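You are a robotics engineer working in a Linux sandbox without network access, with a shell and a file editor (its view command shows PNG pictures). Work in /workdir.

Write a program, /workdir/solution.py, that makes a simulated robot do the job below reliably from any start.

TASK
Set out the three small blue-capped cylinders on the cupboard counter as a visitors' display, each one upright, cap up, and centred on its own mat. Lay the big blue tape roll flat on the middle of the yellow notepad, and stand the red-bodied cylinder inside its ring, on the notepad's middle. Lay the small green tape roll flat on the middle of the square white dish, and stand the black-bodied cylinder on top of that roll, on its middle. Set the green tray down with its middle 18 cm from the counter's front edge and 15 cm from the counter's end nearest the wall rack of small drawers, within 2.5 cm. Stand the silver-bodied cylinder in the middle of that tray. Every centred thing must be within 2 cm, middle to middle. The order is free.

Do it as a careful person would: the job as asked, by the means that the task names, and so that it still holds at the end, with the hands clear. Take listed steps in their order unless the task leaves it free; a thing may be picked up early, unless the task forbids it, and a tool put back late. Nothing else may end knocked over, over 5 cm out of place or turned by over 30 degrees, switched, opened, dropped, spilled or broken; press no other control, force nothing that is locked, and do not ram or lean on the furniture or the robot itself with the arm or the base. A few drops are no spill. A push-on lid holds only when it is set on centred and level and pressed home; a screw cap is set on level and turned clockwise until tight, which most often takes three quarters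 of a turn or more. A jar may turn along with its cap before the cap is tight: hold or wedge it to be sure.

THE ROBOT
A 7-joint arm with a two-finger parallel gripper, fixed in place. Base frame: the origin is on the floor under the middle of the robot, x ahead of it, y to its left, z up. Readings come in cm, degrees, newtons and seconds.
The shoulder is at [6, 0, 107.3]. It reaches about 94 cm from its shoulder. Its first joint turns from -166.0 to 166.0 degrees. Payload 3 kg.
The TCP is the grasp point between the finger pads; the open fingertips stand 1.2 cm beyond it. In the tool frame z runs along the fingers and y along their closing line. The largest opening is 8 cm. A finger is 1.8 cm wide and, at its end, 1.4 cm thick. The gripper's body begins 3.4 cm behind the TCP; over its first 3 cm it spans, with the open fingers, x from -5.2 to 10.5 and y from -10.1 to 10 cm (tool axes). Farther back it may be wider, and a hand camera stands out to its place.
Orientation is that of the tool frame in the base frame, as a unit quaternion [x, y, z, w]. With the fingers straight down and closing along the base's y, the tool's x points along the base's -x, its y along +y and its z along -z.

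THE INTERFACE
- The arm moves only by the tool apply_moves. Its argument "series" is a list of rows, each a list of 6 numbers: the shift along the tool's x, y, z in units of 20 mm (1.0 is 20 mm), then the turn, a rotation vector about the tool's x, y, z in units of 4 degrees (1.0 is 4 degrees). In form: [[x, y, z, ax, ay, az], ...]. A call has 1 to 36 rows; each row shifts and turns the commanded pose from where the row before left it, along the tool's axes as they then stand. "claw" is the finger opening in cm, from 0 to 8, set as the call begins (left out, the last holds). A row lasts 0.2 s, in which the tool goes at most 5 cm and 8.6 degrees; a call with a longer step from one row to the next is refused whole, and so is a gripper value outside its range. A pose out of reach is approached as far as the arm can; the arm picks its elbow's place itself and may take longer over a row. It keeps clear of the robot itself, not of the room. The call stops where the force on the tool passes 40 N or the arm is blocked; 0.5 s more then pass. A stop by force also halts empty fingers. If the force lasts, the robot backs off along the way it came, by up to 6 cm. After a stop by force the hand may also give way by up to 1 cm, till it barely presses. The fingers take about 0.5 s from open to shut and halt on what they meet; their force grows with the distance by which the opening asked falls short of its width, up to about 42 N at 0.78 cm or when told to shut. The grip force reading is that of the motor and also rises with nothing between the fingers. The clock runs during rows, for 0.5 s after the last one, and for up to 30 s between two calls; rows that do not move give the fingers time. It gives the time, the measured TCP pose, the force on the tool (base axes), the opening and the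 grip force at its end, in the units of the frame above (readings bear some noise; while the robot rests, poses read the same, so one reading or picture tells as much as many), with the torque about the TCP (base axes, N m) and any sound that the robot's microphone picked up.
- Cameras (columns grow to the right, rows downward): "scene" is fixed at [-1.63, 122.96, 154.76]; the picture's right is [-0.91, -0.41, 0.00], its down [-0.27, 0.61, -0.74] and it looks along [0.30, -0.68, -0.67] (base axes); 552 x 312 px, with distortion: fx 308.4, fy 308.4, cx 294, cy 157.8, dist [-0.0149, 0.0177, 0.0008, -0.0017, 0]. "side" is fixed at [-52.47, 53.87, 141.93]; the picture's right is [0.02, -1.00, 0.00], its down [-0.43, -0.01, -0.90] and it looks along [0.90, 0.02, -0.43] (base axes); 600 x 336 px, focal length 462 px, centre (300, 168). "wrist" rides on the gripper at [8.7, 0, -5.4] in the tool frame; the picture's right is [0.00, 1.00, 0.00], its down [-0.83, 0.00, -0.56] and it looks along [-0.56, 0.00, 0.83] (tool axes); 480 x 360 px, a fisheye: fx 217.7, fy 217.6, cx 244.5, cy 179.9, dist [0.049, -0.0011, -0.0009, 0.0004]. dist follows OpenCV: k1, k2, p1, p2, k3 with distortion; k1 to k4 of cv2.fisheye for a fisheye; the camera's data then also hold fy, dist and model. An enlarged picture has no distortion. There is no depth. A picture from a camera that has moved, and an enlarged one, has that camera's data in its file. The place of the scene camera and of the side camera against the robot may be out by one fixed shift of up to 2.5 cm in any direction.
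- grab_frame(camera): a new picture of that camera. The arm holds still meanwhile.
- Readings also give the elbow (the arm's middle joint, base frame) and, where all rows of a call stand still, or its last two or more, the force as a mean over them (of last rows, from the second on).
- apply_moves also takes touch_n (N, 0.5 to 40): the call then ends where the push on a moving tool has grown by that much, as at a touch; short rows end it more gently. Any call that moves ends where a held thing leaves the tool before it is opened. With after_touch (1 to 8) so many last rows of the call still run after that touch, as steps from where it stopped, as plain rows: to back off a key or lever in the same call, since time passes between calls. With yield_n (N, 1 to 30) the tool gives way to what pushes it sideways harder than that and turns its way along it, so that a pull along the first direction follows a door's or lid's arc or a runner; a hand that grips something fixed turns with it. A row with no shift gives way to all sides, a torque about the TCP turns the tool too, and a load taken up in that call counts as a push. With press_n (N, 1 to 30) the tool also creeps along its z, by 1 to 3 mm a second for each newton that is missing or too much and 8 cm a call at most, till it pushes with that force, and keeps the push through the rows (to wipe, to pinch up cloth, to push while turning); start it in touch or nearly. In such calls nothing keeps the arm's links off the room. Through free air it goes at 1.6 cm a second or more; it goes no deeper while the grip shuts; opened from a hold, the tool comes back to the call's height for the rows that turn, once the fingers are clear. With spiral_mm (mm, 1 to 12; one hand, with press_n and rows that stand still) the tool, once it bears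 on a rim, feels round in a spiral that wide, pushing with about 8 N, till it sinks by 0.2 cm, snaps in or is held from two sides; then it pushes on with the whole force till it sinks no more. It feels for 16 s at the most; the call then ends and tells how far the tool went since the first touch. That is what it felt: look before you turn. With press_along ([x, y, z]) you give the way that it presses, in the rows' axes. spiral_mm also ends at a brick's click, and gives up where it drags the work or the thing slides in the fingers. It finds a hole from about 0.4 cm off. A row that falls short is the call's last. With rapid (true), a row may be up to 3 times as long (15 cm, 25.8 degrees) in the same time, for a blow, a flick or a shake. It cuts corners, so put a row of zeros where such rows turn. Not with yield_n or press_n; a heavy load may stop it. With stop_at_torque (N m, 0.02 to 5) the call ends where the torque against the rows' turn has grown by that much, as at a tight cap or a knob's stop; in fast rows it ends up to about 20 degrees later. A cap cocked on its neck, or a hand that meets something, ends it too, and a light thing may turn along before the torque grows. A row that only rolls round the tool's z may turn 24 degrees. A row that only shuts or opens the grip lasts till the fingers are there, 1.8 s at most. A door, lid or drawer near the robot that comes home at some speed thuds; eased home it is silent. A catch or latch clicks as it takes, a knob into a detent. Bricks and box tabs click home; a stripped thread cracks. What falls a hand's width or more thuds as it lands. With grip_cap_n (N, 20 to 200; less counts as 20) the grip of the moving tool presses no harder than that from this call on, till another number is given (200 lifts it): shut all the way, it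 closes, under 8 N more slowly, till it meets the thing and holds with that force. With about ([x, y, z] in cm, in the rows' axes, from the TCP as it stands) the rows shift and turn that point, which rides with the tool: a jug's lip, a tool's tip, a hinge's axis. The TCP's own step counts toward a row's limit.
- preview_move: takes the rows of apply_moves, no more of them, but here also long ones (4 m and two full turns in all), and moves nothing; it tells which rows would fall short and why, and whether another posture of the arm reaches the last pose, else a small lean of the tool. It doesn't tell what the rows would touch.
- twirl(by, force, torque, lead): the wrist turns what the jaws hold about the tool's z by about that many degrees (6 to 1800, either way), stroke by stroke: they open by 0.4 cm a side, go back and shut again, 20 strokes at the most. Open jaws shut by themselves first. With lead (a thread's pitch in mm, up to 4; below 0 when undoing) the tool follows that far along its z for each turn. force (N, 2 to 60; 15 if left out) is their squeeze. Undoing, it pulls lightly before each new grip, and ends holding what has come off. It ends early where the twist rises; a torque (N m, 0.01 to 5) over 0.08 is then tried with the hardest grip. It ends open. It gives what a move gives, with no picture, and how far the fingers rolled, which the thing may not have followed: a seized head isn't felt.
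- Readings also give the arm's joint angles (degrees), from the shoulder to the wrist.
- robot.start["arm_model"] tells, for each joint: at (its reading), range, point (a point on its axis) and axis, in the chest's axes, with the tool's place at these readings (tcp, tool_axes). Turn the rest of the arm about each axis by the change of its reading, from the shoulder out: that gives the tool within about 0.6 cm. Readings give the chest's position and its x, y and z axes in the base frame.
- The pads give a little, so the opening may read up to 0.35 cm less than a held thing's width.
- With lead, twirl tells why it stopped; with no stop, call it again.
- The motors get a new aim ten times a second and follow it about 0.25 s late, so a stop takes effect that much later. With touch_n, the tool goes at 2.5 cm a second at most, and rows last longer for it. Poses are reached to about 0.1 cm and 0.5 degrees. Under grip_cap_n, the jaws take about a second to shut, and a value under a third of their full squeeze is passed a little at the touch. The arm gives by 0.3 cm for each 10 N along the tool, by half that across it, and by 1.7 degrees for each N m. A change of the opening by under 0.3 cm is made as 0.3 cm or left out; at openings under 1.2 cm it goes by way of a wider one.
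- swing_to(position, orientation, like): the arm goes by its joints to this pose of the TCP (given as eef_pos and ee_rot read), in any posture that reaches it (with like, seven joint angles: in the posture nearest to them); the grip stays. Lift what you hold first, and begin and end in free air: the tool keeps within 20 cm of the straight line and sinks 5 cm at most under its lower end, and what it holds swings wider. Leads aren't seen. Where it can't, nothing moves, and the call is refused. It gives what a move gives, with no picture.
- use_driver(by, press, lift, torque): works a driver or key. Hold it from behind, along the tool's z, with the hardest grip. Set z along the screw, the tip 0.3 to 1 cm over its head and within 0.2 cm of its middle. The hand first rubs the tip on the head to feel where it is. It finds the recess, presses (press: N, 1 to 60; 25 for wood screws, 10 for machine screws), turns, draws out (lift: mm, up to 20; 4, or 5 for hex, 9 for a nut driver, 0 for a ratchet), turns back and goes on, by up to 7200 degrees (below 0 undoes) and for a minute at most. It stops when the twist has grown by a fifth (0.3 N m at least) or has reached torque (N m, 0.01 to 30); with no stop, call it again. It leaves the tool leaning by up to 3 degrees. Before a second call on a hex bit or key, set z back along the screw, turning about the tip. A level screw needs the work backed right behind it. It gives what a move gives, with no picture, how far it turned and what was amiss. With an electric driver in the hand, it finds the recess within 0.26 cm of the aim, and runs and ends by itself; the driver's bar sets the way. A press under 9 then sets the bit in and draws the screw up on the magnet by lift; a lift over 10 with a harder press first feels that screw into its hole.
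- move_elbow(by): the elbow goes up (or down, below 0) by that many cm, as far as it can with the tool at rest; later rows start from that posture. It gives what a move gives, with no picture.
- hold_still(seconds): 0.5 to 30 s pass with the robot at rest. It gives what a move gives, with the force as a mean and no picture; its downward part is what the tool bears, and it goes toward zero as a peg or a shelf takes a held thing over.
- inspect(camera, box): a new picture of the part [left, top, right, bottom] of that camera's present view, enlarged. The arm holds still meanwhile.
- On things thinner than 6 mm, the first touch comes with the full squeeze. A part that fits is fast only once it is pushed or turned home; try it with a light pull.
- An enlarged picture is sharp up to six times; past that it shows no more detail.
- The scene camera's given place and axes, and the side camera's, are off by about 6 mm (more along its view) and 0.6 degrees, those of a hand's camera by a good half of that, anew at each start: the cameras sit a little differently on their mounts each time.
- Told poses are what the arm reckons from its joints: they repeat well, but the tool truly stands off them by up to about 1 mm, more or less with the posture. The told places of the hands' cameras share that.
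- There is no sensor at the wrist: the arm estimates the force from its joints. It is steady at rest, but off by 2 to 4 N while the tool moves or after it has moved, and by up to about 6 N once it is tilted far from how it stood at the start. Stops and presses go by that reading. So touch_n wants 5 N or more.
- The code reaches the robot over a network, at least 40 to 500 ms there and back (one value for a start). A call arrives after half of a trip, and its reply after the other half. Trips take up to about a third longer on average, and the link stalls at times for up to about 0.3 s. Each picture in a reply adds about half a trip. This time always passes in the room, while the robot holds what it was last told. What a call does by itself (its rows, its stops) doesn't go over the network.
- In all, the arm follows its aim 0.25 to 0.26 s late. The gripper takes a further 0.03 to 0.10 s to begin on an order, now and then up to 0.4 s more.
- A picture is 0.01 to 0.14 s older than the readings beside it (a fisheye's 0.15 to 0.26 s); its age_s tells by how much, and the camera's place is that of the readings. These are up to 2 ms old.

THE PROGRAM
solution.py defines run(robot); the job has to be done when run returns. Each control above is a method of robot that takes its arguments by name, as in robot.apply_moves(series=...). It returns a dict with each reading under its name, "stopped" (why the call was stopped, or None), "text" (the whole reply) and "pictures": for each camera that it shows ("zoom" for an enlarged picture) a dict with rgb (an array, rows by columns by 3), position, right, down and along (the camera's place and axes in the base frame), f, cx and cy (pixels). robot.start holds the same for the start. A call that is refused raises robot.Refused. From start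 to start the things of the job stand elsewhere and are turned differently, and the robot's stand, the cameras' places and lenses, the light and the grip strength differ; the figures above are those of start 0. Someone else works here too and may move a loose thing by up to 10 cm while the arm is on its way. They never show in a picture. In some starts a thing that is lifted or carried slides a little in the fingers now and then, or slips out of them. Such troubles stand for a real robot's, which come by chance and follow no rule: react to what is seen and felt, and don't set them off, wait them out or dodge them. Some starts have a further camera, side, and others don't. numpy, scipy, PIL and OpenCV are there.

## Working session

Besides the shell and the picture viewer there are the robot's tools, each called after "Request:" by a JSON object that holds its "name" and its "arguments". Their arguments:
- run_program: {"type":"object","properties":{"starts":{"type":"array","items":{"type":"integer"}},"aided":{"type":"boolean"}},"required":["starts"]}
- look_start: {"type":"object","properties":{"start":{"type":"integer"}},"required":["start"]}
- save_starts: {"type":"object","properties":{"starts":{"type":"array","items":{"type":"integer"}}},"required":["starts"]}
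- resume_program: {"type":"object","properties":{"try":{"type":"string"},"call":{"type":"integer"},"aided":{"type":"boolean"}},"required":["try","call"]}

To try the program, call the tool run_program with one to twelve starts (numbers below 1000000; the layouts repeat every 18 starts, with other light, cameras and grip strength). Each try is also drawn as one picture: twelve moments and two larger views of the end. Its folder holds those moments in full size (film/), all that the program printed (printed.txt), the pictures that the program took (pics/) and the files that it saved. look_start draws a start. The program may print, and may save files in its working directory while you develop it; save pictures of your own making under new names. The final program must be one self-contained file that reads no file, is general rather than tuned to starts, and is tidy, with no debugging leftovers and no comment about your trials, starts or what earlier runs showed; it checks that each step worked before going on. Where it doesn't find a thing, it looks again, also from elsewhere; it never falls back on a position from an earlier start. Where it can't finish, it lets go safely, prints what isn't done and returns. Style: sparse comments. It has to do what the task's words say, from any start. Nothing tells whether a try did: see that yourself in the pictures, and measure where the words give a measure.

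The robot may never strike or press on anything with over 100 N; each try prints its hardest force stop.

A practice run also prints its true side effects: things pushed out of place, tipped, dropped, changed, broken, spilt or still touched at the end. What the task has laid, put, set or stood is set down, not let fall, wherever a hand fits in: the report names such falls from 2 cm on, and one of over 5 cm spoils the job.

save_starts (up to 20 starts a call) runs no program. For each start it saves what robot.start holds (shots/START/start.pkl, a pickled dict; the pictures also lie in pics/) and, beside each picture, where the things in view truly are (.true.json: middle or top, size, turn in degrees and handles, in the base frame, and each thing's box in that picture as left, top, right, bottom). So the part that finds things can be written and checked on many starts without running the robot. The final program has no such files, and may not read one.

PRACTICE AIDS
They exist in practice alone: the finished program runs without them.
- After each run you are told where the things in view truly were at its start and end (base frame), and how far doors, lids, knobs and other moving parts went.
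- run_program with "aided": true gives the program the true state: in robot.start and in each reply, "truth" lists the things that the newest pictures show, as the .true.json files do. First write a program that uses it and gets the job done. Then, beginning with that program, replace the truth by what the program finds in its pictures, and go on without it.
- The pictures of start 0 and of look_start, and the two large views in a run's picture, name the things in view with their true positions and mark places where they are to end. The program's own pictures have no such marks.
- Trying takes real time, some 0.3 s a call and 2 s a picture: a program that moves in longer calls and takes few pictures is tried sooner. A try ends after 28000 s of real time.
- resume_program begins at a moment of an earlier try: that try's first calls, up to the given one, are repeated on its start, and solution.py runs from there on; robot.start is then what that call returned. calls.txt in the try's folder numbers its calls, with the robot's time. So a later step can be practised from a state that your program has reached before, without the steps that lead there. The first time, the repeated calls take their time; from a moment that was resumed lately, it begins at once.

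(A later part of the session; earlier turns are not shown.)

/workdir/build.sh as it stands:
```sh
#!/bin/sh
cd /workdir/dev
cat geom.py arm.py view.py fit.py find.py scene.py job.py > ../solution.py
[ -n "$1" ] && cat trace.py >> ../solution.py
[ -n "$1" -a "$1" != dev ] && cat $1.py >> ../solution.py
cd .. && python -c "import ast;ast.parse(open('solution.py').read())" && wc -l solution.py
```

Request:
{"name": "run_program", "arguments": {"starts": [3003,1851,416,1972,1995,415,401,411]}}

```text
start 3003: the program ran to its end; ended at 460 s after 234 calls; force stops 0; side effects: none; picture: runs/033_start3003/film.png
truly, at the start (base frame, cm): masking tape middle [0.7, 65.8, 90.7], turned -135.0 degrees; notepad middle [42.4, 70.7, 89.9], turned -45.0 degrees; finished large-bore cylinder middle [22.6, 52.3, 90.7], turned -135.0 degrees; insulating tape middle [40.9, 32.0, 90.4], turned 102.0 degrees; weighing dish top [8.9, 54.0, 89.8], turned 150.0 degrees; finished small-bore cylinder middle [14.8, 60.1, 90.7], turned -135.0 degrees; finished goods tray middle [54.9, 49.9, 90.2], turned -45.0 degrees; cupboard counter top [21.2, 56.6, 89.5], turned -135.0 degrees; finished large-bore cylinder middle [14.1, 45.3, 90.7], turned -135.0 degrees; finished goods tray top [54.9, 49.9, 89.8], turned -45.0 degrees; cylinder cap middle [14.1, 45.3, 92.0], turned -135.0 degrees; weighing dish middle [8.9, 54.0, 90.0], turned 150.0 degrees
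truly, at the end (base frame, cm): masking tape middle [41.5, 71.1, 91.5], turned -167.0 degrees; notepad middle [42.4, 70.7, 89.9], turned -45.0 degrees; finished large-bore cylinder middle [42.4, 70.6, 91.5], turned 37.0 degrees; insulating tape middle [8.8, 54.1, 90.7], turned 102.0 degrees; weighing dish top [8.9, 54.1, 89.8], turned 150.0 degrees; finished small-bore cylinder middle [8.8, 54.0, 92.9], turned -131.0 degrees; finished goods tray middle [41.2, 31.7, 90.2], turned -45.0 degrees; cupboard counter top [21.2, 56.6, 89.5], turned -135.0 degrees; finished large-bore cylinder middle [41.3, 31.4, 91.0], turned -143.0 degrees; finished goods tray top [41.2, 31.7, 89.8], turned -45.0 degrees; cylinder cap middle [41.3, 31.4, 92.3], turned -143.0 degrees; large piston middle [41.3, 31.5, 91.3], turned 157.0 degrees; batch card middle [24.7, 38.9, 89.7], its own corners [[17.6, 40.7, 89.5], [26.5, 31.7, 89.5], [31.9, 37.1, 89.5], [22.9, 46.1, 89.5]], 100% lying open; cylinder cap middle [8.8, 54.0, 94.2], turned -131.0 degrees; rework drawer middle [68.8, 54.5, 114.1], slid to 0.0 (shut 0.0, open 10.5); bolts drawer middle [62.1, 61.1, 114.1], slid to 0.0 (shut 0.0, open 10.5)
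truly, parts that move: rework drawer slides from 0 (shut) to 105 (open) mm: 0 at the start, 0 to 0 on the way, 0 at the end; bolts drawer slides from 0 (shut) to 105 (open) mm: 0 at the start, 0 to 0 on the way, 0 at the end; pistons drawer slides from 0 (shut) to 105 (open) mm: 0 at the start, 0 to 0 on the way, 0 at the end; springs drawer slides from 0 (shut) to 105 (open) mm: 0 at the start, 0 to 0 on the way, 0 at the end
Trying again: the green tray slipped out of the fingers.
The display is set out.

start 1851: the program ran to its end; ended at 328 s after 207 calls; force stops 0; side effects: none; picture: runs/033_start1851/film.png
truly, at the start (base frame, cm): masking tape middle [0.7, 65.8, 90.7], turned -135.0 degrees; notepad middle [42.4, 70.7, 89.9], turned -45.0 degrees; finished large-bore cylinder middle [22.6, 52.3, 90.7], turned -135.0 degrees; insulating tape middle [40.9, 32.0, 90.4], turned 102.0 degrees; weighing dish top [8.9, 54.0, 89.8], turned 150.0 degrees; finished small-bore cylinder middle [14.8, 60.1, 90.7], turned -135.0 degrees; finished goods tray middle [54.9, 49.9, 90.2], turned -45.0 degrees; cupboard counter top [21.2, 56.6, 89.5], turned -135.0 degrees; finished large-bore cylinder middle [14.1, 45.3, 90.7], turned -135.0 degrees; finished goods tray top [54.9, 49.9, 89.8], turned -45.0 degrees; cylinder cap middle [14.1, 45.3, 92.0], turned -135.0 degrees; weighing dish middle [8.9, 54.0, 90.0], turned 150.0 degrees; cylinder cap middle [14.8, 60.1, 92.0], turned -135.0 degrees; cylinder cap middle [22.6, 52.3, 92.0], turned -135.0 degrees; sponge middle [-8.5, 76.4, 91.1]; batch card middle [24.7, 38.9, 89.7], its own corners [[17.6, 40.7, 89.5], [26.5, 31.7, 89.5], [31.9, 37.1, 89.5], [22.9, 46.1, 89.5]], 100%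 lying open
truly, at the end (base frame, cm): masking tape middle [41.5, 71.2, 91.5], turned -166.0 degrees; notepad middle [42.4, 70.7, 89.9], turned -45.0 degrees; finished large-bore cylinder middle [42.4, 70.7, 91.5], turned 35.0 degrees; insulating tape middle [8.9, 54.1, 90.7], turned 103.0 degrees; weighing dish top [8.9, 54.1, 89.8], turned 150.0 degrees; finished small-bore cylinder middle [8.8, 54.2, 92.9], turned -129.0 degrees; finished goods tray middle [41.2, 31.8, 90.2], turned -45.0 degrees; cupboard counter top [21.2, 56.6, 89.5], turned -135.0 degrees; finished large-bore cylinder middle [41.4, 31.5, 91.0], turned -142.0 degrees; finished goods tray top [41.2, 31.8, 89.8], turned -45.0 degrees; cylinder cap middle [41.4, 31.5, 92.3], turned -142.0 degrees; large piston middle [41.4, 31.6, 91.3], turned 158.0 degrees; batch card middle [24.7, 38.9, 89.7], its own corners [[17.6, 40.7, 89.5], [26.5, 31.7, 89.5], [31.9, 37.1, 89.5], [22.9, 46.1, 89.5]], 100% lying open; cylinder cap middle [8.8, 54.2, 94.2], turned -129.0 degrees; weighing dish middle [8.9, 54.1, 90.0], turned 150.0 degrees; bolts drawer middle [62.1, 61.1, 114.1], slid to 0.0 (shut 0.0, open 10.5)
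truly, parts that move: rework drawer slides from 0 (shut) to 105 (open) mm: 0 at the start, 0 to 0 on the way, 0 at the end; bolts drawer slides from 0 (shut) to 105 (open) mm: 0 at the start, 0 to 0 on the way, 0 at the end; pistons drawer slides from 0 (shut) to 105 (open) mm: 0 at the start, 0 to 0 on the way, 0 at the end; springs drawer slides from 0 (shut) to 105 (open) mm: 0 at the start, 0 to 0 on the way, 0 at the end
The display is set out.

start 416: the program ran to its end; ended at 346 s after 212 calls; force stops 0; side effects: none; picture: runs/033_start416/film.png
truly, at the start (base frame, cm): masking tape middle [0.7, 58.7, 90.7], turned -135.0 degrees; notepad middle [39.2, 64.0, 89.9], turned -40.0 degrees; finished large-bore cylinder middle [22.6, 45.3, 90.7], turned -135.0 degrees; insulating tape middle [32.4, 39.9, 90.4], turned -132.0 degrees; weighing dish top [3.4, 43.7, 89.8], turned 126.0 degrees; finished small-bore cylinder middle [14.8, 53.0, 90.7], turned -135.0 degrees; finished goods tray middle [53.6, 43.1, 90.2], turned -45.0 degrees; cupboard counter top [21.2, 49.5, 89.5], turned -135.0 degrees; finished large-bore cylinder middle [14.1, 38.2, 90.7], turned -135.0 degrees; finished goods tray top [53.6, 43.1, 89.8], turned -45.0 degrees; weighing dish middle [3.4, 43.7, 90.0], turned 126.0 degrees; sponge middle [-8.5, 69.3, 91.1]; cylinder cap middle [14.8, 53.0, 92.0], turned -135.0 degrees; cylinder cap middle [14.1, 38.2, 92.0], turned -135.0 degrees; cylinder cap middle [22.6, 45.3, 92.0], turned -135.0 degrees
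truly, at the end (base frame, cm): masking tape middle [38.4, 64.7, 91.5], turned -162.0 degrees; notepad middle [39.2, 64.0, 89.9], turned -40.0 degrees; finished large-bore cylinder middle [39.3, 64.1, 91.5], turned 23.0 degrees; insulating tape middle [3.3, 43.7, 90.7], turned -140.0 degrees; weighing dish top [3.4, 43.8, 89.8], turned 126.0 degrees; finished small-bore cylinder middle [3.5, 43.5, 92.9], turned -138.0 degrees; finished goods tray middle [41.1, 24.6, 90.2], turned -45.0 degrees; cupboard counter top [21.2, 49.5, 89.5], turned -135.0 degrees; finished large-bore cylinder middle [41.3, 24.2, 91.0], turned -133.0 degrees; finished goods tray top [41.1, 24.6, 89.8], turned -45.0 degrees; cylinder cap middle [41.3, 24.2, 92.3], turned -133.0 degrees; large piston middle [41.3, 24.2, 91.3], turned 167.0 degrees; batch card middle [24.7, 31.8, 89.7], its own corners [[17.6, 33.6, 89.5], [26.5, 24.6, 89.5], [31.9, 30.0, 89.5], [22.9, 39.0, 89.5]], 100% lying open; bolts drawer middle [62.1, 54.1, 114.1], slid to 0.0 (shut 0.0, open 10.5); rework drawer middle [68.8, 47.4, 114.1], slid to 0.0 (shut 0.0, open 10.5); pistons drawer middle [55.5, 60.7, 114.1], slid to 0.0 (shut 0.0, open 10.5)
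truly, parts that move: bolts drawer slides from 0 (shut) to 105 (open) mm: 0 at the start, 0 to 0 on the way, 0 at the end; rework drawer slides from 0 (shut) to 105 (open) mm: 0 at the start, 0 to 0 on the way, 0 at the end; pistons drawer slides from 0 (shut) to 105 (open) mm: 0 at the start, 0 to 0 on the way, 0 at the end; springs drawer slides from 0 (shut) to 105 (open) mm: 0 at the start, 0 to 0 on the way, 0 at the end
The display is set out.

start 1972: the program ran to its end; ended at 354 s after 217 calls; force stops 0; side effects: none; picture: runs/033_start1972/film.png
truly, at the start (base frame, cm): masking tape middle [7.8, 65.8, 90.7], turned -135.0 degrees; notepad middle [49.5, 70.7, 89.9], turned -45.0 degrees; finished large-bore cylinder middle [29.7, 52.3, 90.7], turned -135.0 degrees; insulating tape middle [37.7, 47.3, 90.4], turned 53.0 degrees; weighing dish top [12.3, 49.6, 89.8], turned -169.0 degrees; finished small-bore cylinder middle [21.9, 60.1, 90.7], turned -135.0 degrees; finished goods tray middle [63.0, 49.4, 90.2], turned -45.0 degrees; cupboard counter top [28.3, 56.6, 89.5], turned -135.0 degrees; finished large-bore cylinder middle [21.2, 45.3, 90.7], turned -135.0 degrees; finished goods tray top [63.0, 49.4, 89.8], turned -45.0 degrees; weighing dish middle [12.3, 49.6, 90.0], turned -169.0 degrees; cylinder cap middle [21.2, 45.3, 92.0], turned -135.0 degrees; cylinder cap middle [21.9, 60.1, 92.0], turned -135.0 degrees; sponge middle [-1.4, 76.4, 91.1]; cylinder cap middle [29.7, 52.3, 92.0], turned -135.0 degrees
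truly, at the end (base frame, cm): masking tape middle [48.6, 71.0, 91.5], turned -150.0 degrees; notepad middle [49.5, 70.7, 89.9], turned -45.0 degrees; finished large-bore cylinder middle [49.6, 70.7, 91.5], turned 22.0 degrees; insulating tape middle [12.3, 49.8, 90.7], turned 50.0 degrees; weighing dish top [12.3, 49.7, 89.8], turned -169.0 degrees; finished small-bore cylinder middle [12.4, 49.6, 92.9], turned -143.0 degrees; finished goods tray middle [48.2, 31.7, 90.2], turned -45.0 degrees; cupboard counter top [28.3, 56.6, 89.5], turned -135.0 degrees; finished large-bore cylinder middle [48.2, 31.4, 91.0], turned -139.0 degrees; finished goods tray top [48.2, 31.7, 89.8], turned -45.0 degrees; cylinder cap middle [48.2, 31.4, 92.3], turned -139.0 degrees; large piston middle [48.2, 31.4, 91.3], turned 161.0 degrees; batch card middle [31.8, 38.9, 89.7], its own corners [[24.7, 40.7, 89.5], [33.6, 31.7, 89.5], [39.0, 37.1, 89.5], [30.0, 46.1, 89.5]], 100% lying open; cylinder cap middle [12.4, 49.6, 94.2], turned -143.0 degrees; weighing dish middle [12.3, 49.7, 90.0], turned -169.0 degrees
truly, parts that move: bolts drawer slides from 0 (shut) to 105 (open) mm: 0 at the start, 0 to 0 on the way, 0 at the end; rework drawer slides from 0 (shut) to 105 (open) mm: 0 at the start, 0 to 0 on the way, 0 at the end; pistons drawer slides from 0 (shut) to 105 (open) mm: 0 at the start, 0 to 0 on the way, 0 at the end; springs drawer slides from 0 (shut) to 105 (open) mm: 0 at the start, 0 to 0 on the way, 0 at the end
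Trying again: the green tray slipped out of the fingers.
The display is set out.

start 1995: the program ran to its end; ended at 342 s after 204 calls; force stops 0; side effects: none; picture: runs/033_start1995/film.png
truly, at the start (base frame, cm): masking tape middle [0.7, 65.8, 90.7], turned -135.0 degrees; notepad middle [42.4, 70.7, 89.9], turned -45.0 degrees; finished large-bore cylinder middle [22.6, 52.3, 90.7], turned -135.0 degrees; insulating tape middle [40.9, 32.0, 90.4], turned 102.0 degrees; weighing dish top [8.9, 54.0, 89.8], turned 150.0 degrees; finished small-bore cylinder middle [14.8, 60.1, 90.7], turned -135.0 degrees; finished goods tray middle [54.9, 49.9, 90.2], turned -45.0 degrees; cupboard counter top [21.2, 56.6, 89.5], turned -135.0 degrees; finished large-bore cylinder middle [14.1, 45.3, 90.7], turned -135.0 degrees; finished goods tray top [54.9, 49.9, 89.8], turned -45.0 degrees; weighing dish middle [8.9, 54.0, 90.0], turned 150.0 degrees; cylinder cap middle [14.1, 45.3, 92.0], turned -135.0 degrees; sponge middle [-8.5, 76.4, 91.1]; cylinder cap middle [14.8, 60.1, 92.0], turned -135.0 degrees
truly, at the end (base frame, cm): masking tape middle [41.3, 71.2, 91.5], turned -167.0 degrees; notepad middle [42.4, 70.7, 89.9], turned -45.0 degrees; finished large-bore cylinder middle [42.3, 70.7, 91.5], turned 35.0 degrees; insulating tape middle [8.8, 54.0, 90.7], turned 105.0 degrees; weighing dish top [8.9, 54.1, 89.8], turned 150.0 degrees; finished small-bore cylinder middle [8.8, 53.9, 92.9], turned -129.0 degrees; finished goods tray middle [41.2, 31.7, 90.2], turned -45.0 degrees; cupboard counter top [21.2, 56.6, 89.5], turned -135.0 degrees; finished large-bore cylinder middle [41.4, 31.5, 91.0], turned -131.0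 degrees; finished goods tray top [41.2, 31.7, 89.8], turned -45.0 degrees; cylinder cap middle [41.4, 31.5, 92.3], turned -131.0 degrees; large piston middle [41.3, 31.5, 91.3], turned 169.0 degrees; batch card middle [24.7, 38.9, 89.7], its own corners [[17.6, 40.7, 89.5], [26.5, 31.7, 89.5], [31.9, 37.1, 89.5], [22.9, 46.1, 89.5]], 100% lying open; cylinder cap middle [8.8, 53.9, 94.2], turned -129.0 degrees; rework drawer middle [68.8, 54.5, 114.1], slid to 0.0 (shut 0.0, open 10.5); bolts drawer middle [62.1, 61.1, 114.1], slid to 0.0 (shut 0.0, open 10.5)
truly, parts that move: rework drawer slides from 0 (shut) to 105 (open) mm: 0 at the start, 0 to 0 on the way, 0 at the end; bolts drawer slides from 0 (shut) to 105 (open) mm: 0 at the start, 0 to 0 on the way, 0 at the end; pistons drawer slides from 0 (shut) to 105 (open) mm: 0 at the start, 0 to 0 on the way, 0 at the end; springs drawer slides from 0 (shut) to 105 (open) mm: 0 at the start, 0 to 0 on the way, 0 at the end
The display is set out.

start 415: the program ran to its end; ended at 518 s after 306 calls; force stops 0; side effects: none; picture: runs/033_start415/film.png
truly, at the start (base frame, cm): masking tape middle [-0.1, 57.9, 90.7], turned -57.0 degrees; notepad middle [46.0, 67.2, 89.9], turned -45.0 degrees; finished large-bore cylinder middle [26.2, 48.8, 90.7], turned -135.0 degrees; insulating tape middle [41.3, 26.0, 90.4], turned -117.0 degrees; weighing dish top [9.9, 49.5, 89.8], turned -135.0 degrees; finished small-bore cylinder middle [18.4, 56.6, 90.7], turned -135.0 degrees; finished goods tray middle [57.3, 44.5, 90.2], turned -45.0 degrees; cupboard counter top [24.7, 53.0, 89.5], turned -135.0 degrees; finished large-bore cylinder middle [17.7, 41.7, 90.7], turned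 -135.0 degrees; finished goods tray top [57.3, 44.5, 89.8], turned -45.0 degrees; weighing dish middle [9.9, 49.5, 90.0], turned -135.0 degrees; cylinder cap middle [17.7, 41.7, 92.0], turned -135.0 degrees; cylinder cap middle [18.4, 56.6, 92.0], turned -135.0 degrees; sponge middle [-4.9, 72.8, 91.1]; cylinder cap middle [26.2, 48.8, 92.0], turned -135.0 degrees
truly, at the end (base frame, cm): masking tape middle [45.0, 67.8, 91.5], turned -45.0 degrees; notepad middle [46.0, 67.2, 89.9], turned -45.0 degrees; finished large-bore cylinder middle [45.9, 67.2, 91.5], turned 36.0 degrees; insulating tape middle [10.1, 49.2, 90.7], turned -129.0 degrees; weighing dish top [10.2, 48.9, 89.8], turned -136.0 degrees; finished small-bore cylinder middle [10.0, 49.3, 92.9], turned -142.0 degrees; finished goods tray middle [44.7, 28.2, 90.2], turned -45.0 degrees; cupboard counter top [24.7, 53.0, 89.5], turned -135.0 degrees; finished large-bore cylinder middle [44.9, 28.1, 91.0], turned -128.0 degrees; finished goods tray top [44.7, 28.2, 89.8], turned -45.0 degrees; cylinder cap middle [44.9, 28.1, 92.3], turned -128.0 degrees; large piston middle [44.9, 28.0, 91.3], turned 172.0 degrees; batch card middle [28.3, 35.4, 89.7], its own corners [[21.1, 37.2, 89.5], [30.1, 28.2, 89.5], [35.5, 33.6, 89.5], [26.5, 42.5, 89.5]], 100% lying open; cylinder cap middle [10.0, 49.3, 94.2], turned -142.0 degrees; weighing dish middle [10.2, 48.9, 90.0], turned -136.0 degrees; bolts drawer middle [65.7, 57.6, 114.1], slid to 0.0 (shut 0.0, open 10.5)
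truly, parts that move: rework drawer slides from 0 (shut) to 105 (open) mm: 0 at the start, 0 to 0 on the way, 0 at the end; bolts drawer slides from 0 (shut) to 105 (open) mm: 0 at the start, 0 to 0 on the way, 0 at the end; pistons drawer slides from 0 (shut) to 105 (open) mm: 0 at the start, 0 to 0 on the way, 0 at the end; springs drawer slides from 0 (shut) to 105 (open) mm: 0 at the start, 0 to 0 on the way, 0 at the end; left cupboard door turns from 0 (shut) to 115 (open) degrees: 0 at the start, 0 to 0 on the way, 0 at the end
Trying again: the green tray slipped out of the fingers.
Trying again: the blue tape roll slipped out of the fingers.
Trying again: the blue tape roll is no longer where it was.
Trying again: the blue tape roll slipped out of the fingers.
Trying again: the blue tape roll is no longer where it was.
The display is set out.

start 401: the program ran to its end; ended at 309 s after 199 calls; force stops 0; side effects: none; picture: runs/033_start401/film.png
truly, at the start (base frame, cm): masking tape middle [7.8, 65.8, 90.7], turned -135.0 degrees; notepad middle [49.5, 70.7, 89.9], turned -45.0 degrees; finished large-bore cylinder middle [29.7, 52.3, 90.7], turned -135.0 degrees; insulating tape middle [52.7, 33.9, 90.4], turned -7.0 degrees; weighing dish top [15.3, 53.8, 89.8], turned -178.0 degrees; finished small-bore cylinder middle [21.9, 60.1, 90.7], turned -135.0 degrees; finished goods tray middle [60.8, 48.1, 90.2], turned -45.0 degrees; cupboard counter top [28.3, 56.6, 89.5], turned -135.0 degrees; finished large-bore cylinder middle [21.2, 45.3, 90.7], turned -135.0 degrees; finished goods tray top [60.8, 48.1, 89.8], turned -45.0 degrees; weighing dish middle [15.3, 53.8, 90.0], turned -178.0 degrees; sponge middle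 [-1.4, 76.4, 91.1]; cylinder cap middle [21.2, 45.3, 92.0], turned -135.0 degrees; cylinder cap middle [21.9, 60.1, 92.0], turned -135.0 degrees
truly, at the end (base frame, cm): masking tape middle [48.4, 71.2, 91.5], turned -164.0 degrees; notepad middle [49.5, 70.7, 89.9], turned -45.0 degrees; finished large-bore cylinder middle [49.4, 70.8, 91.5], turned 44.0 degrees; insulating tape middle [15.4, 53.9, 90.7], turned -8.0 degrees; weighing dish top [15.3, 53.9, 89.8], turned -178.0 degrees; finished small-bore cylinder middle [15.4, 53.7, 92.9], turned -130.0 degrees; finished goods tray middle [48.0, 31.7, 90.2], turned -44.0 degrees; cupboard counter top [28.3, 56.6, 89.5], turned -135.0 degrees; finished large-bore cylinder middle [48.1, 31.5, 91.0], turned -139.0 degrees; finished goods tray top [48.0, 31.7, 89.8], turned -44.0 degrees; cylinder cap middle [48.1, 31.5, 92.3], turned -139.0 degrees; large piston middle [48.1, 31.5, 91.3], turned 161.0 degrees; batch card middle [31.8, 38.9, 89.7], its own corners [[24.7, 40.7, 89.5], [33.6, 31.7, 89.5], [39.0, 37.1, 89.5], [30.0, 46.1, 89.5]], 100% lying open; cylinder cap middle [15.4, 53.7, 94.2], turned -130.0 degrees; weighing dish middle [15.3, 53.9, 90.0], turned -178.0 degrees
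truly, parts that move: bolts drawer slides from 0 (shut) to 105 (open) mm: 0 at the start, 0 to 0 on the way, 0 at the end; rework drawer slides from 0 (shut) to 105 (open) mm: 0 at the start, 0 to 0 on the way, 0 at the end; pistons drawer slides from 0 (shut) to 105 (open) mm: 0 at the start, 0 to 0 on the way, 0 at the end; springs drawer slides from 0 (shut) to 105 (open) mm: 0 at the start, 0 to 0 on the way, 0 at the end
The display is set out.

start 411: the program ran to its end; ended at 350 s after 219 calls; force stops 0; side effects: none; picture: runs/033_start411/film.png
truly, at the start (base frame, cm): masking tape middle [0.7, 65.8, 90.7], turned -135.0 degrees; notepad middle [42.4, 70.7, 89.9], turned -45.0 degrees; finished large-bore cylinder middle [22.6, 52.3, 90.7], turned -135.0 degrees; insulating tape middle [40.9, 32.0, 90.4], turned 102.0 degrees; weighing dish top [8.9, 54.0, 89.8], turned 150.0 degrees; finished small-bore cylinder middle [14.8, 60.1, 90.7], turned -135.0 degrees; finished goods tray middle [54.9, 49.9, 90.2], turned -45.0 degrees; cupboard counter top [21.2, 56.6, 89.5], turned -135.0 degrees; finished large-bore cylinder middle [14.1, 45.3, 90.7], turned -135.0 degrees; finished goods tray top [54.9, 49.9, 89.8], turned -45.0 degrees; weighing dish middle [8.9, 54.0, 90.0], turned 150.0 degrees; cylinder cap middle [14.1, 45.3, 92.0], turned -135.0 degrees; cylinder cap middle [14.8, 60.1, 92.0], turned -135.0 degrees; sponge middle [-8.5, 76.4, 91.1]; cylinder cap middle [22.6, 52.3, 92.0], turned -135.0 degrees; batch card middle [24.7, 38.9, 89.7], its own corners [[17.6, 40.7, 89.5], [26.5, 31.7, 89.5], [31.9, 37.1, 89.5], [22.9, 46.1, 89.5]], 100% lying open
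truly, at the end (base frame, cm): masking tape middle [41.6, 71.3, 91.5], turned -167.0 degrees; notepad middle [42.4, 70.7, 89.9], turned -45.0 degrees; finished large-bore cylinder middle [42.5, 70.7, 91.5], turned 38.0 degrees; insulating tape middle [8.9, 54.1, 90.7], turned 102.0 degrees; weighing dish top [8.9, 54.1, 89.8], turned 150.0 degrees; finished small-bore cylinder middle [9.0, 54.1, 92.9], turned -130.0 degrees; finished goods tray middle [40.6, 32.1, 90.2], turned -45.0 degrees; cupboard counter top [21.2, 56.6, 89.5], turned -135.0 degrees; finished large-bore cylinder middle [40.7, 31.7, 91.0], turned -142.0 degrees; finished goods tray top [40.6, 32.1, 89.8], turned -45.0 degrees; cylinder cap middle [40.7, 31.7, 92.3], turned -142.0 degrees; large piston middle [40.7, 31.7, 91.3], turned 158.0 degrees; batch card middle [24.6, 39.0, 89.6], its own corners [[17.5, 40.8, 89.5], [26.5, 31.8, 89.5], [31.8, 37.2, 89.5], [22.8, 46.1, 89.5]], 100% lying open; cylinder cap middle [9.0, 54.1, 94.2], turned -130.0 degrees; bolts drawer middle [62.1, 61.1, 114.1], slid to 0.0 (shut 0.0, open 10.5); rework drawer middle [68.8, 54.5, 114.1], slid to 0.0 (shut 0.0, open 10.5)
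truly, parts that move: rework drawer slides from 0 (shut) to 105 (open) mm: 0 at the start, 0 to 0 on the way, 0 at the end; bolts drawer slides from 0 (shut) to 105 (open) mm: 0 at the start, 0 to 0 on the way, 0 at the end; pistons drawer slides from 0 (shut) to 105 (open) mm: 0 at the start, 0 to 0 on the way, 0 at the end; springs drawer slides from 0 (shut) to 105 (open) mm: 0 at the start, 0 to 0 on the way, 0 at the end
The display is set out.
```

```bash
cd /workdir && python summ.py 'runs/033*' | cut -c1-520; grep -l BUG runs/033*/log.txt; cat seg.py | head -20; python seg.py runs/033_start415 33 62 | cut -c1-170 | head -90
```

```text
033_start1851 looks 49 t 325.5 | sw sw sw sw sw sw sw S z89.56 L91.8 D62.4 @9 LOSE roll roll=0.13 tray=0.82 silver=0.23 red=0.05 ring=1.12 black=0.21 I CPU 12.0
033_start1972 looks 51 t 351.0 | sw sw sw sw sw sw sw sw S z89.56 L91.9 D62.4 roll=0.18 @16<the green tray slipped out of the fingers.> tray=0.67 silver=0.29 red=0.18 ring=0.96 sw black=0.26 I CPU 12.9
033_start1995 looks 48 t 339.8 | sw sw sw sw sw sw sw S z89.48 L91.8 D62.4 @8 LOSE roll roll=0.20 tray=0.82 silver=0.19 red=0.10 ring=1.22 black=0.09 I CPU 10.6
033_start3003 looks 50 t 457.3 | sw sw sw sw sw sw sw sw sw sw S z89.53 L91.8 D62.4 roll=0.14 @15<the green tray slipped out of the fingers.> tray=0.83 silver=0.22 red=0.03 ring=1.07 sw black=0.08 I CPU 11.0
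033_start401 looks 47 t 306.7 | sw sw sw sw sw sw sw sw S z89.54 L91.8 D62.4 roll=0.07 tray=0.71 silver=0.17 red=0.14 ring=1.30 black=0.07 I CPU 12.3
033_start411 looks 53 t 347.1 | sw sw sw sw sw sw sw S z89.53 L92.0 D62.4 roll=0.12 @19 LOSE tray tray=0.12 silver=0.34 red=0.13 ring=1.00 black=0.27 I CPU 13.0
033_start415 looks 74 t 515.6 | sw sw sw sw sw sw sw S z89.53 L91.9 D62.4 @10 dish moved 1.4 roll=0.06 @14<the green tray slipped out of the fingers.> tray=0.79 silver=0.21 red=0.15 sw @36<the blue tape roll slipped out of the fingers.> @38 LOSE ring @38<the blue tape roll is no longer where it was.> @44<the blue tape roll slipped out of the fingers.> @45 LOSE dish @47 LOSE dish @48 LOSE ring @48<the blue tape roll is no longer where it was.> black=0.06 ring=inf ring=1.23 I CPU 18.2
033_start416 looks 49 t 343.4 | sw sw sw sw sw sw sw S z89.56 L91.8 D62.4 roll=0.09 tray=0.87 silver=0.43 red=0.22 @33 LOSE ring ring=1.10 @42 load? black=0.39 sw I CPU 12.9
import sys,re
run,a,b=sys.argv[1],int(sys.argv[2]),int(sys.argv[3]);moves=len(sys.argv)>4
look=-1
for l in open(run+'/log.txt'):
    m=re.match(r'  look (\d+)',l)
    if m: look=int(m[1])
    if a<=look<=b and (moves or not l.startswith('       ')):
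        l=re.sub(r' F \[.*?\]','',l); print(re.sub(r' +',' ',l.rstrip())[:190])
 look 33 t 245.9
PLACED red offset 0.15
PLAN ring [ 7.55 66.96 0. ] -> [46.65 40.93 0.8 ] grip [-0.93 4.7 1.9 ] yaw 96 open 4.0
 look 34 t 260.3
 look 35 t 263.7
 look 36 t 271.5
 load True ring [-0.95 4.62 1.99] axis [ 0.49 -0. -0.87]
PRINT Trying again: the blue tape roll slipped out of the fingers.
 look 37 t 279.4
 fit dish [ 8.75 53.95 0. ] -> [ 8.43 53.26 0. ] shown 0.75 agree 0.82 spread 0.03 misfit 0.48
 search ring True [13.69 62.12 0. ]
PLAN ring [13.69 62.12 0. ] -> [46.65 40.93 0.8 ] grip [-0.75 4.7 1.99] yaw 268 open 4.0
 look 38 t 290.9
 fit dish [ 8.75 53.95 0. ] -> [ 8.39 53.43 0. ] shown 0.41 agree 0.94 spread 0.06 misfit 0.14
 fit ring [13.69 62.12 0. ] -> [13.81 61.83 0. ] shown 0.99 agree 0.66 spread 0.02 misfit 2.06
 LOSE ring
 fit ring [13.97 61.83 0. ] -> [13.81 61.83 0. ] shown 0.99 agree 0.66 spread 0.02 misfit 2.05
 fit ring [14.24 52.5 0. ] -> [14.69 51.78 -0. ] shown 0.45 agree 0.12 spread 0.30 misfit 1.08
 search ring False
PRINT Trying again: the blue tape roll is no longer where it was.
 look 39 t 294.8
 look 40 t 299.6
 look 41 t 305.5
 look 42 t 311.3
 fit ring [13.69 62.12 0. ] -> [13.7 61.96 0. ] shown 1.00 agree 0.64 spread 0.01 misfit 1.64
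 search ring False
 ASKEW ring True [13.72 61.92 1.82] [ 7.92 58.75 91.35] axis [-0.04 0.09 0.99] lean 6
PLAN ring [13.67 61.8 0.58] -> [20. 38. 0.] grip [ 0. -4.7 2.15] yaw 148 open 4.0
 look 43 t 319.4
 fit dish [ 8.75 53.95 0. ] -> [ 8.32 53.25 0. ] shown 0.64 agree 1.00 spread 0.03 misfit 0.55
 look 44 t 322.4
 fit dish [ 8.75 53.95 0. ] -> [ 8.43 53.21 0. ] shown 0.64 agree 1.00 spread 0.02 misfit 0.81
PRINT Trying again: the blue tape roll slipped out of the fingers.
 look 45 t 333.6
 fit dish [ 8.75 53.95 0. ] -> [ 8.47 53.24 0. ] shown 0.71 agree 0.58 spread 0.03 misfit 0.32
 LOSE dish
 fit dish [ 3.43 46.53 0. ] -> [ 2.68 46.08 0. ] shown 0.61 agree 0.16 spread 0.12 misfit 1.29
 fit dish [ 3.43 46.53 0. ] -> [ 2.62 47.6 0. ] shown 0.85 agree 0.25 spread 0.10 misfit 1.38
 fit dish [ 3.43 46.53 0. ] -> [ 2.58 46. 0. ] shown 0.60 agree 0.21 spread 0.11 misfit 1.09
 fit dish [ 3.03 60.96 0. ] -> [ 2.99 60.17 -0. ] shown 0.85 agree 0.04 spread 5.00 misfit 1.63
 fit dish [ 3.03 60.96 0. ] -> [ 2.98 60.81 -0. ] shown 0.75 agree 0.02 spread 5.00 misfit 1.20
 fit dish [ 3.03 60.96 0. ] -> [ 3.07 60.46 -0. ] shown 0.97 agree 0.06 spread 5.00 misfit 0.80
 fit dish [13.21 60.1 0. ] -> [12.86 59.23 -0. ] shown 0.86 agree 0.25 spread 0.15 misfit 1.38
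 fit dish [13.21 60.1 0. ] -> [13.72 59.71 -0. ] shown 0.96 agree 0.25 spread 0.07 misfit 1.37
 fit dish [13.21 60.1 0. ] -> [12.7 58.62 0. ] shown 0.81 agree 0.25 spread 0.06 misfit 1.16
 fit dish [ 8.69 53.97 0.3 ] -> [ 8.47 53.71 -0. ] shown 0.80 agree 0.39 spread 0.04 misfit 1.66
 fit dish [ 8.69 53.97 0.3 ] -> [ 8.86 53.86 -0. ] shown 0.72 agree 0.25 spread 0.04 misfit 1.91
 fit dish [ 8.69 53.97 0.3 ] -> [ 8.68 53.24 0. ] shown 0.69 agree 0.47 spread 0.04 misfit 1.94
 fit dish [ 8.69 53.97 0.3 ] -> [ 8.47 53.24 0. ] shown 0.71 agree 0.58 spread 0.03 misfit 0.32
 fit dish [ 8.69 53.97 0.3 ] -> [ 8.47 53.24 0. ] shown 0.71 agree 0.58 spread 0.03 misfit 0.32
 fit dish [ 8.69 53.97 0.3 ] -> [ 8.47 53.24 0. ] shown 0.71 agree 0.58 spread 0.03 misfit 0.32
 search dish False
 search ring True [13.04 61.9 0. ]
 look 46 t 337.7
 fit dish [13.63 60.1 0. ] -> [14.02 59.53 0. ] shown 0.34 agree 0.58 spread 0.16 misfit 0.86
 fit dish [13.63 60.1 0. ] -> [13.66 59.5 -0. ] shown 0.29 agree 0.78 spread 0.19 misfit 1.22
 fit dish [13.63 60.1 0. ] -> [13.88 59.6 -0. ] shown 0.44 agree 0.35 spread 0.12 misfit 1.19
 search dish True [13.66 59.5 -0. ]
 fit ring [13.04 61.9 0. ] -> [13.18 62.03 0.3 ] shown 0.69 agree 0.62 spread 0.06 misfit 1.42
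PLAN ring [13.04 61.9 0. ] -> [17. 41. 0.] grip [0. 4.7 2.15] yaw 119 open 4.0
 look 47 t 342.3
 fit dish [13.66 59.5 -0. ] -> [13.09 59.33 0. ] shown 0.57 agree 0.31 spread 0.12 misfit 1.52
 LOSE dish
 fit dish [ 3.06 61.21 0. ] -> [ 3.06 60.8 -0. ] shown 0.86 agree 0.07 spread 5.00 misfit 0.79
 fit dish [ 3.06 61.21 0. ] -> [ 3.09 61.3 0. ] shown 0.86 agree 0.04 spread 5.00 misfit 0.71
 fit dish [ 3.06 61.21 0. ] -> [ 3.4 60.15 -0. ] shown 0.80 agree 0.03 spread 5.00 misfit 2.49
 fit dish [ 3.26 55.48 0. ] -> [ 4. 55.33 -0. ] shown 0.65 agree 0.15 spread 0.25 misfit 0.78
 fit dish [ 3.26 55.48 0. ] -> [ 4.43 53.67 -0. ] shown 0.41 agree 0.06 spread 0.62 misfit 2.52
 fit dish [ 3.26 55.48 0. ] -> [ 2.94 54.08 0. ] shown 0.39 agree 0.19 spread 0.14 misfit 0.87
 fit dish [20.25 71.16 0. ] -> [20.33 73.39 0. ] shown 0.50 agree 0.00 spread 5.00 misfit 3.00
 fit dish [20.25 71.16 0. ] -> [20.25 71.16 0. ] shown 0.75 agree 0.00 spread 5.00 misfit 3.00
 fit dish [20.25 71.16 0. ] -> [20.3 70.66 -0. ] shown 0.69 agree 0.00 spread 5.00 misfit 3.00
 fit dish [ 8.69 53.97 0.3 ] -> [ 8.4 53.78 -0. ] shown 0.39 agree 0.45 spread 0.04 misfit 2.06
 fit dish [ 8.69 53.97 0.3 ] -> [ 8.67 53.98 -0. ] shown 0.35 agree 0.61 spread 0.05 misfit 1.81
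 fit dish [ 8.69 53.97 0.3 ] -> [ 8.51 52.78 0. ] shown 0.26 agree 0.38 spread 0.06 misfit 2.06
 fit dish [ 8.69 53.97 0.3 ] -> [ 8.49 53.37 0. ] shown 0.31 agree 0.96 spread 0.08 misfit 0.46
 fit dish [ 8.69 53.97 0.3 ] -> [ 8.49 53.36 0. ] shown 0.31 agree 0.96 spread 0.08 misfit 0.46
 fit dish [ 8.69 53.97 0.3 ] -> [ 8.49 53.37 0. ] shown 0.31 agree 0.96 spread 0.09 misfit 0.46
 search dish True [ 8.49 53.37 0. ]
 look 48 t 345.9
 fit ring [13.03 61.95 0. ] -> [13.11 62.16 0. ] shown 0.77 agree 0.55 spread 0.03 misfit 2.01
 LOSE ring
 fit ring [13.03 61.95 0. ] -> [13.08 62.24 0. ] shown 0.76 agree 0.45 spread 0.03 misfit 2.04
 fit ring [20.38 56.85 0. ] -> [21.99 57.52 0. ] shown 0.72 agree 0.04 spread 0.17 misfit 2.76
 fit ring [15. 53.18 0. ] -> [15.15 53.09 0. ] shown 0.56 agree 0.07 spread 0.14 misfit 2.22
 search ring False
PRINT Trying again: the blue tape roll is no longer where it was.
 look 49 t 354.0
 look 50 t 358.8
 look 51 t 364.7
```

```bash
cd /workdir && ./build.sh && python lint.py; wc -l solution.py; ls runs | tail -20
```

```text
1699 solution.py
attrs never read set()
long []
1699 solution.py
026_start4004
026_start5005
026_start6006
026_start7007
026_start8008
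026_start9009
027_start3003
029_start3003
032_start1851
032_start1972
032_start3003
032_start416
033_start1851
033_start1972
033_start1995
033_start3003
033_start401
033_start411
033_start415
033_start416
```

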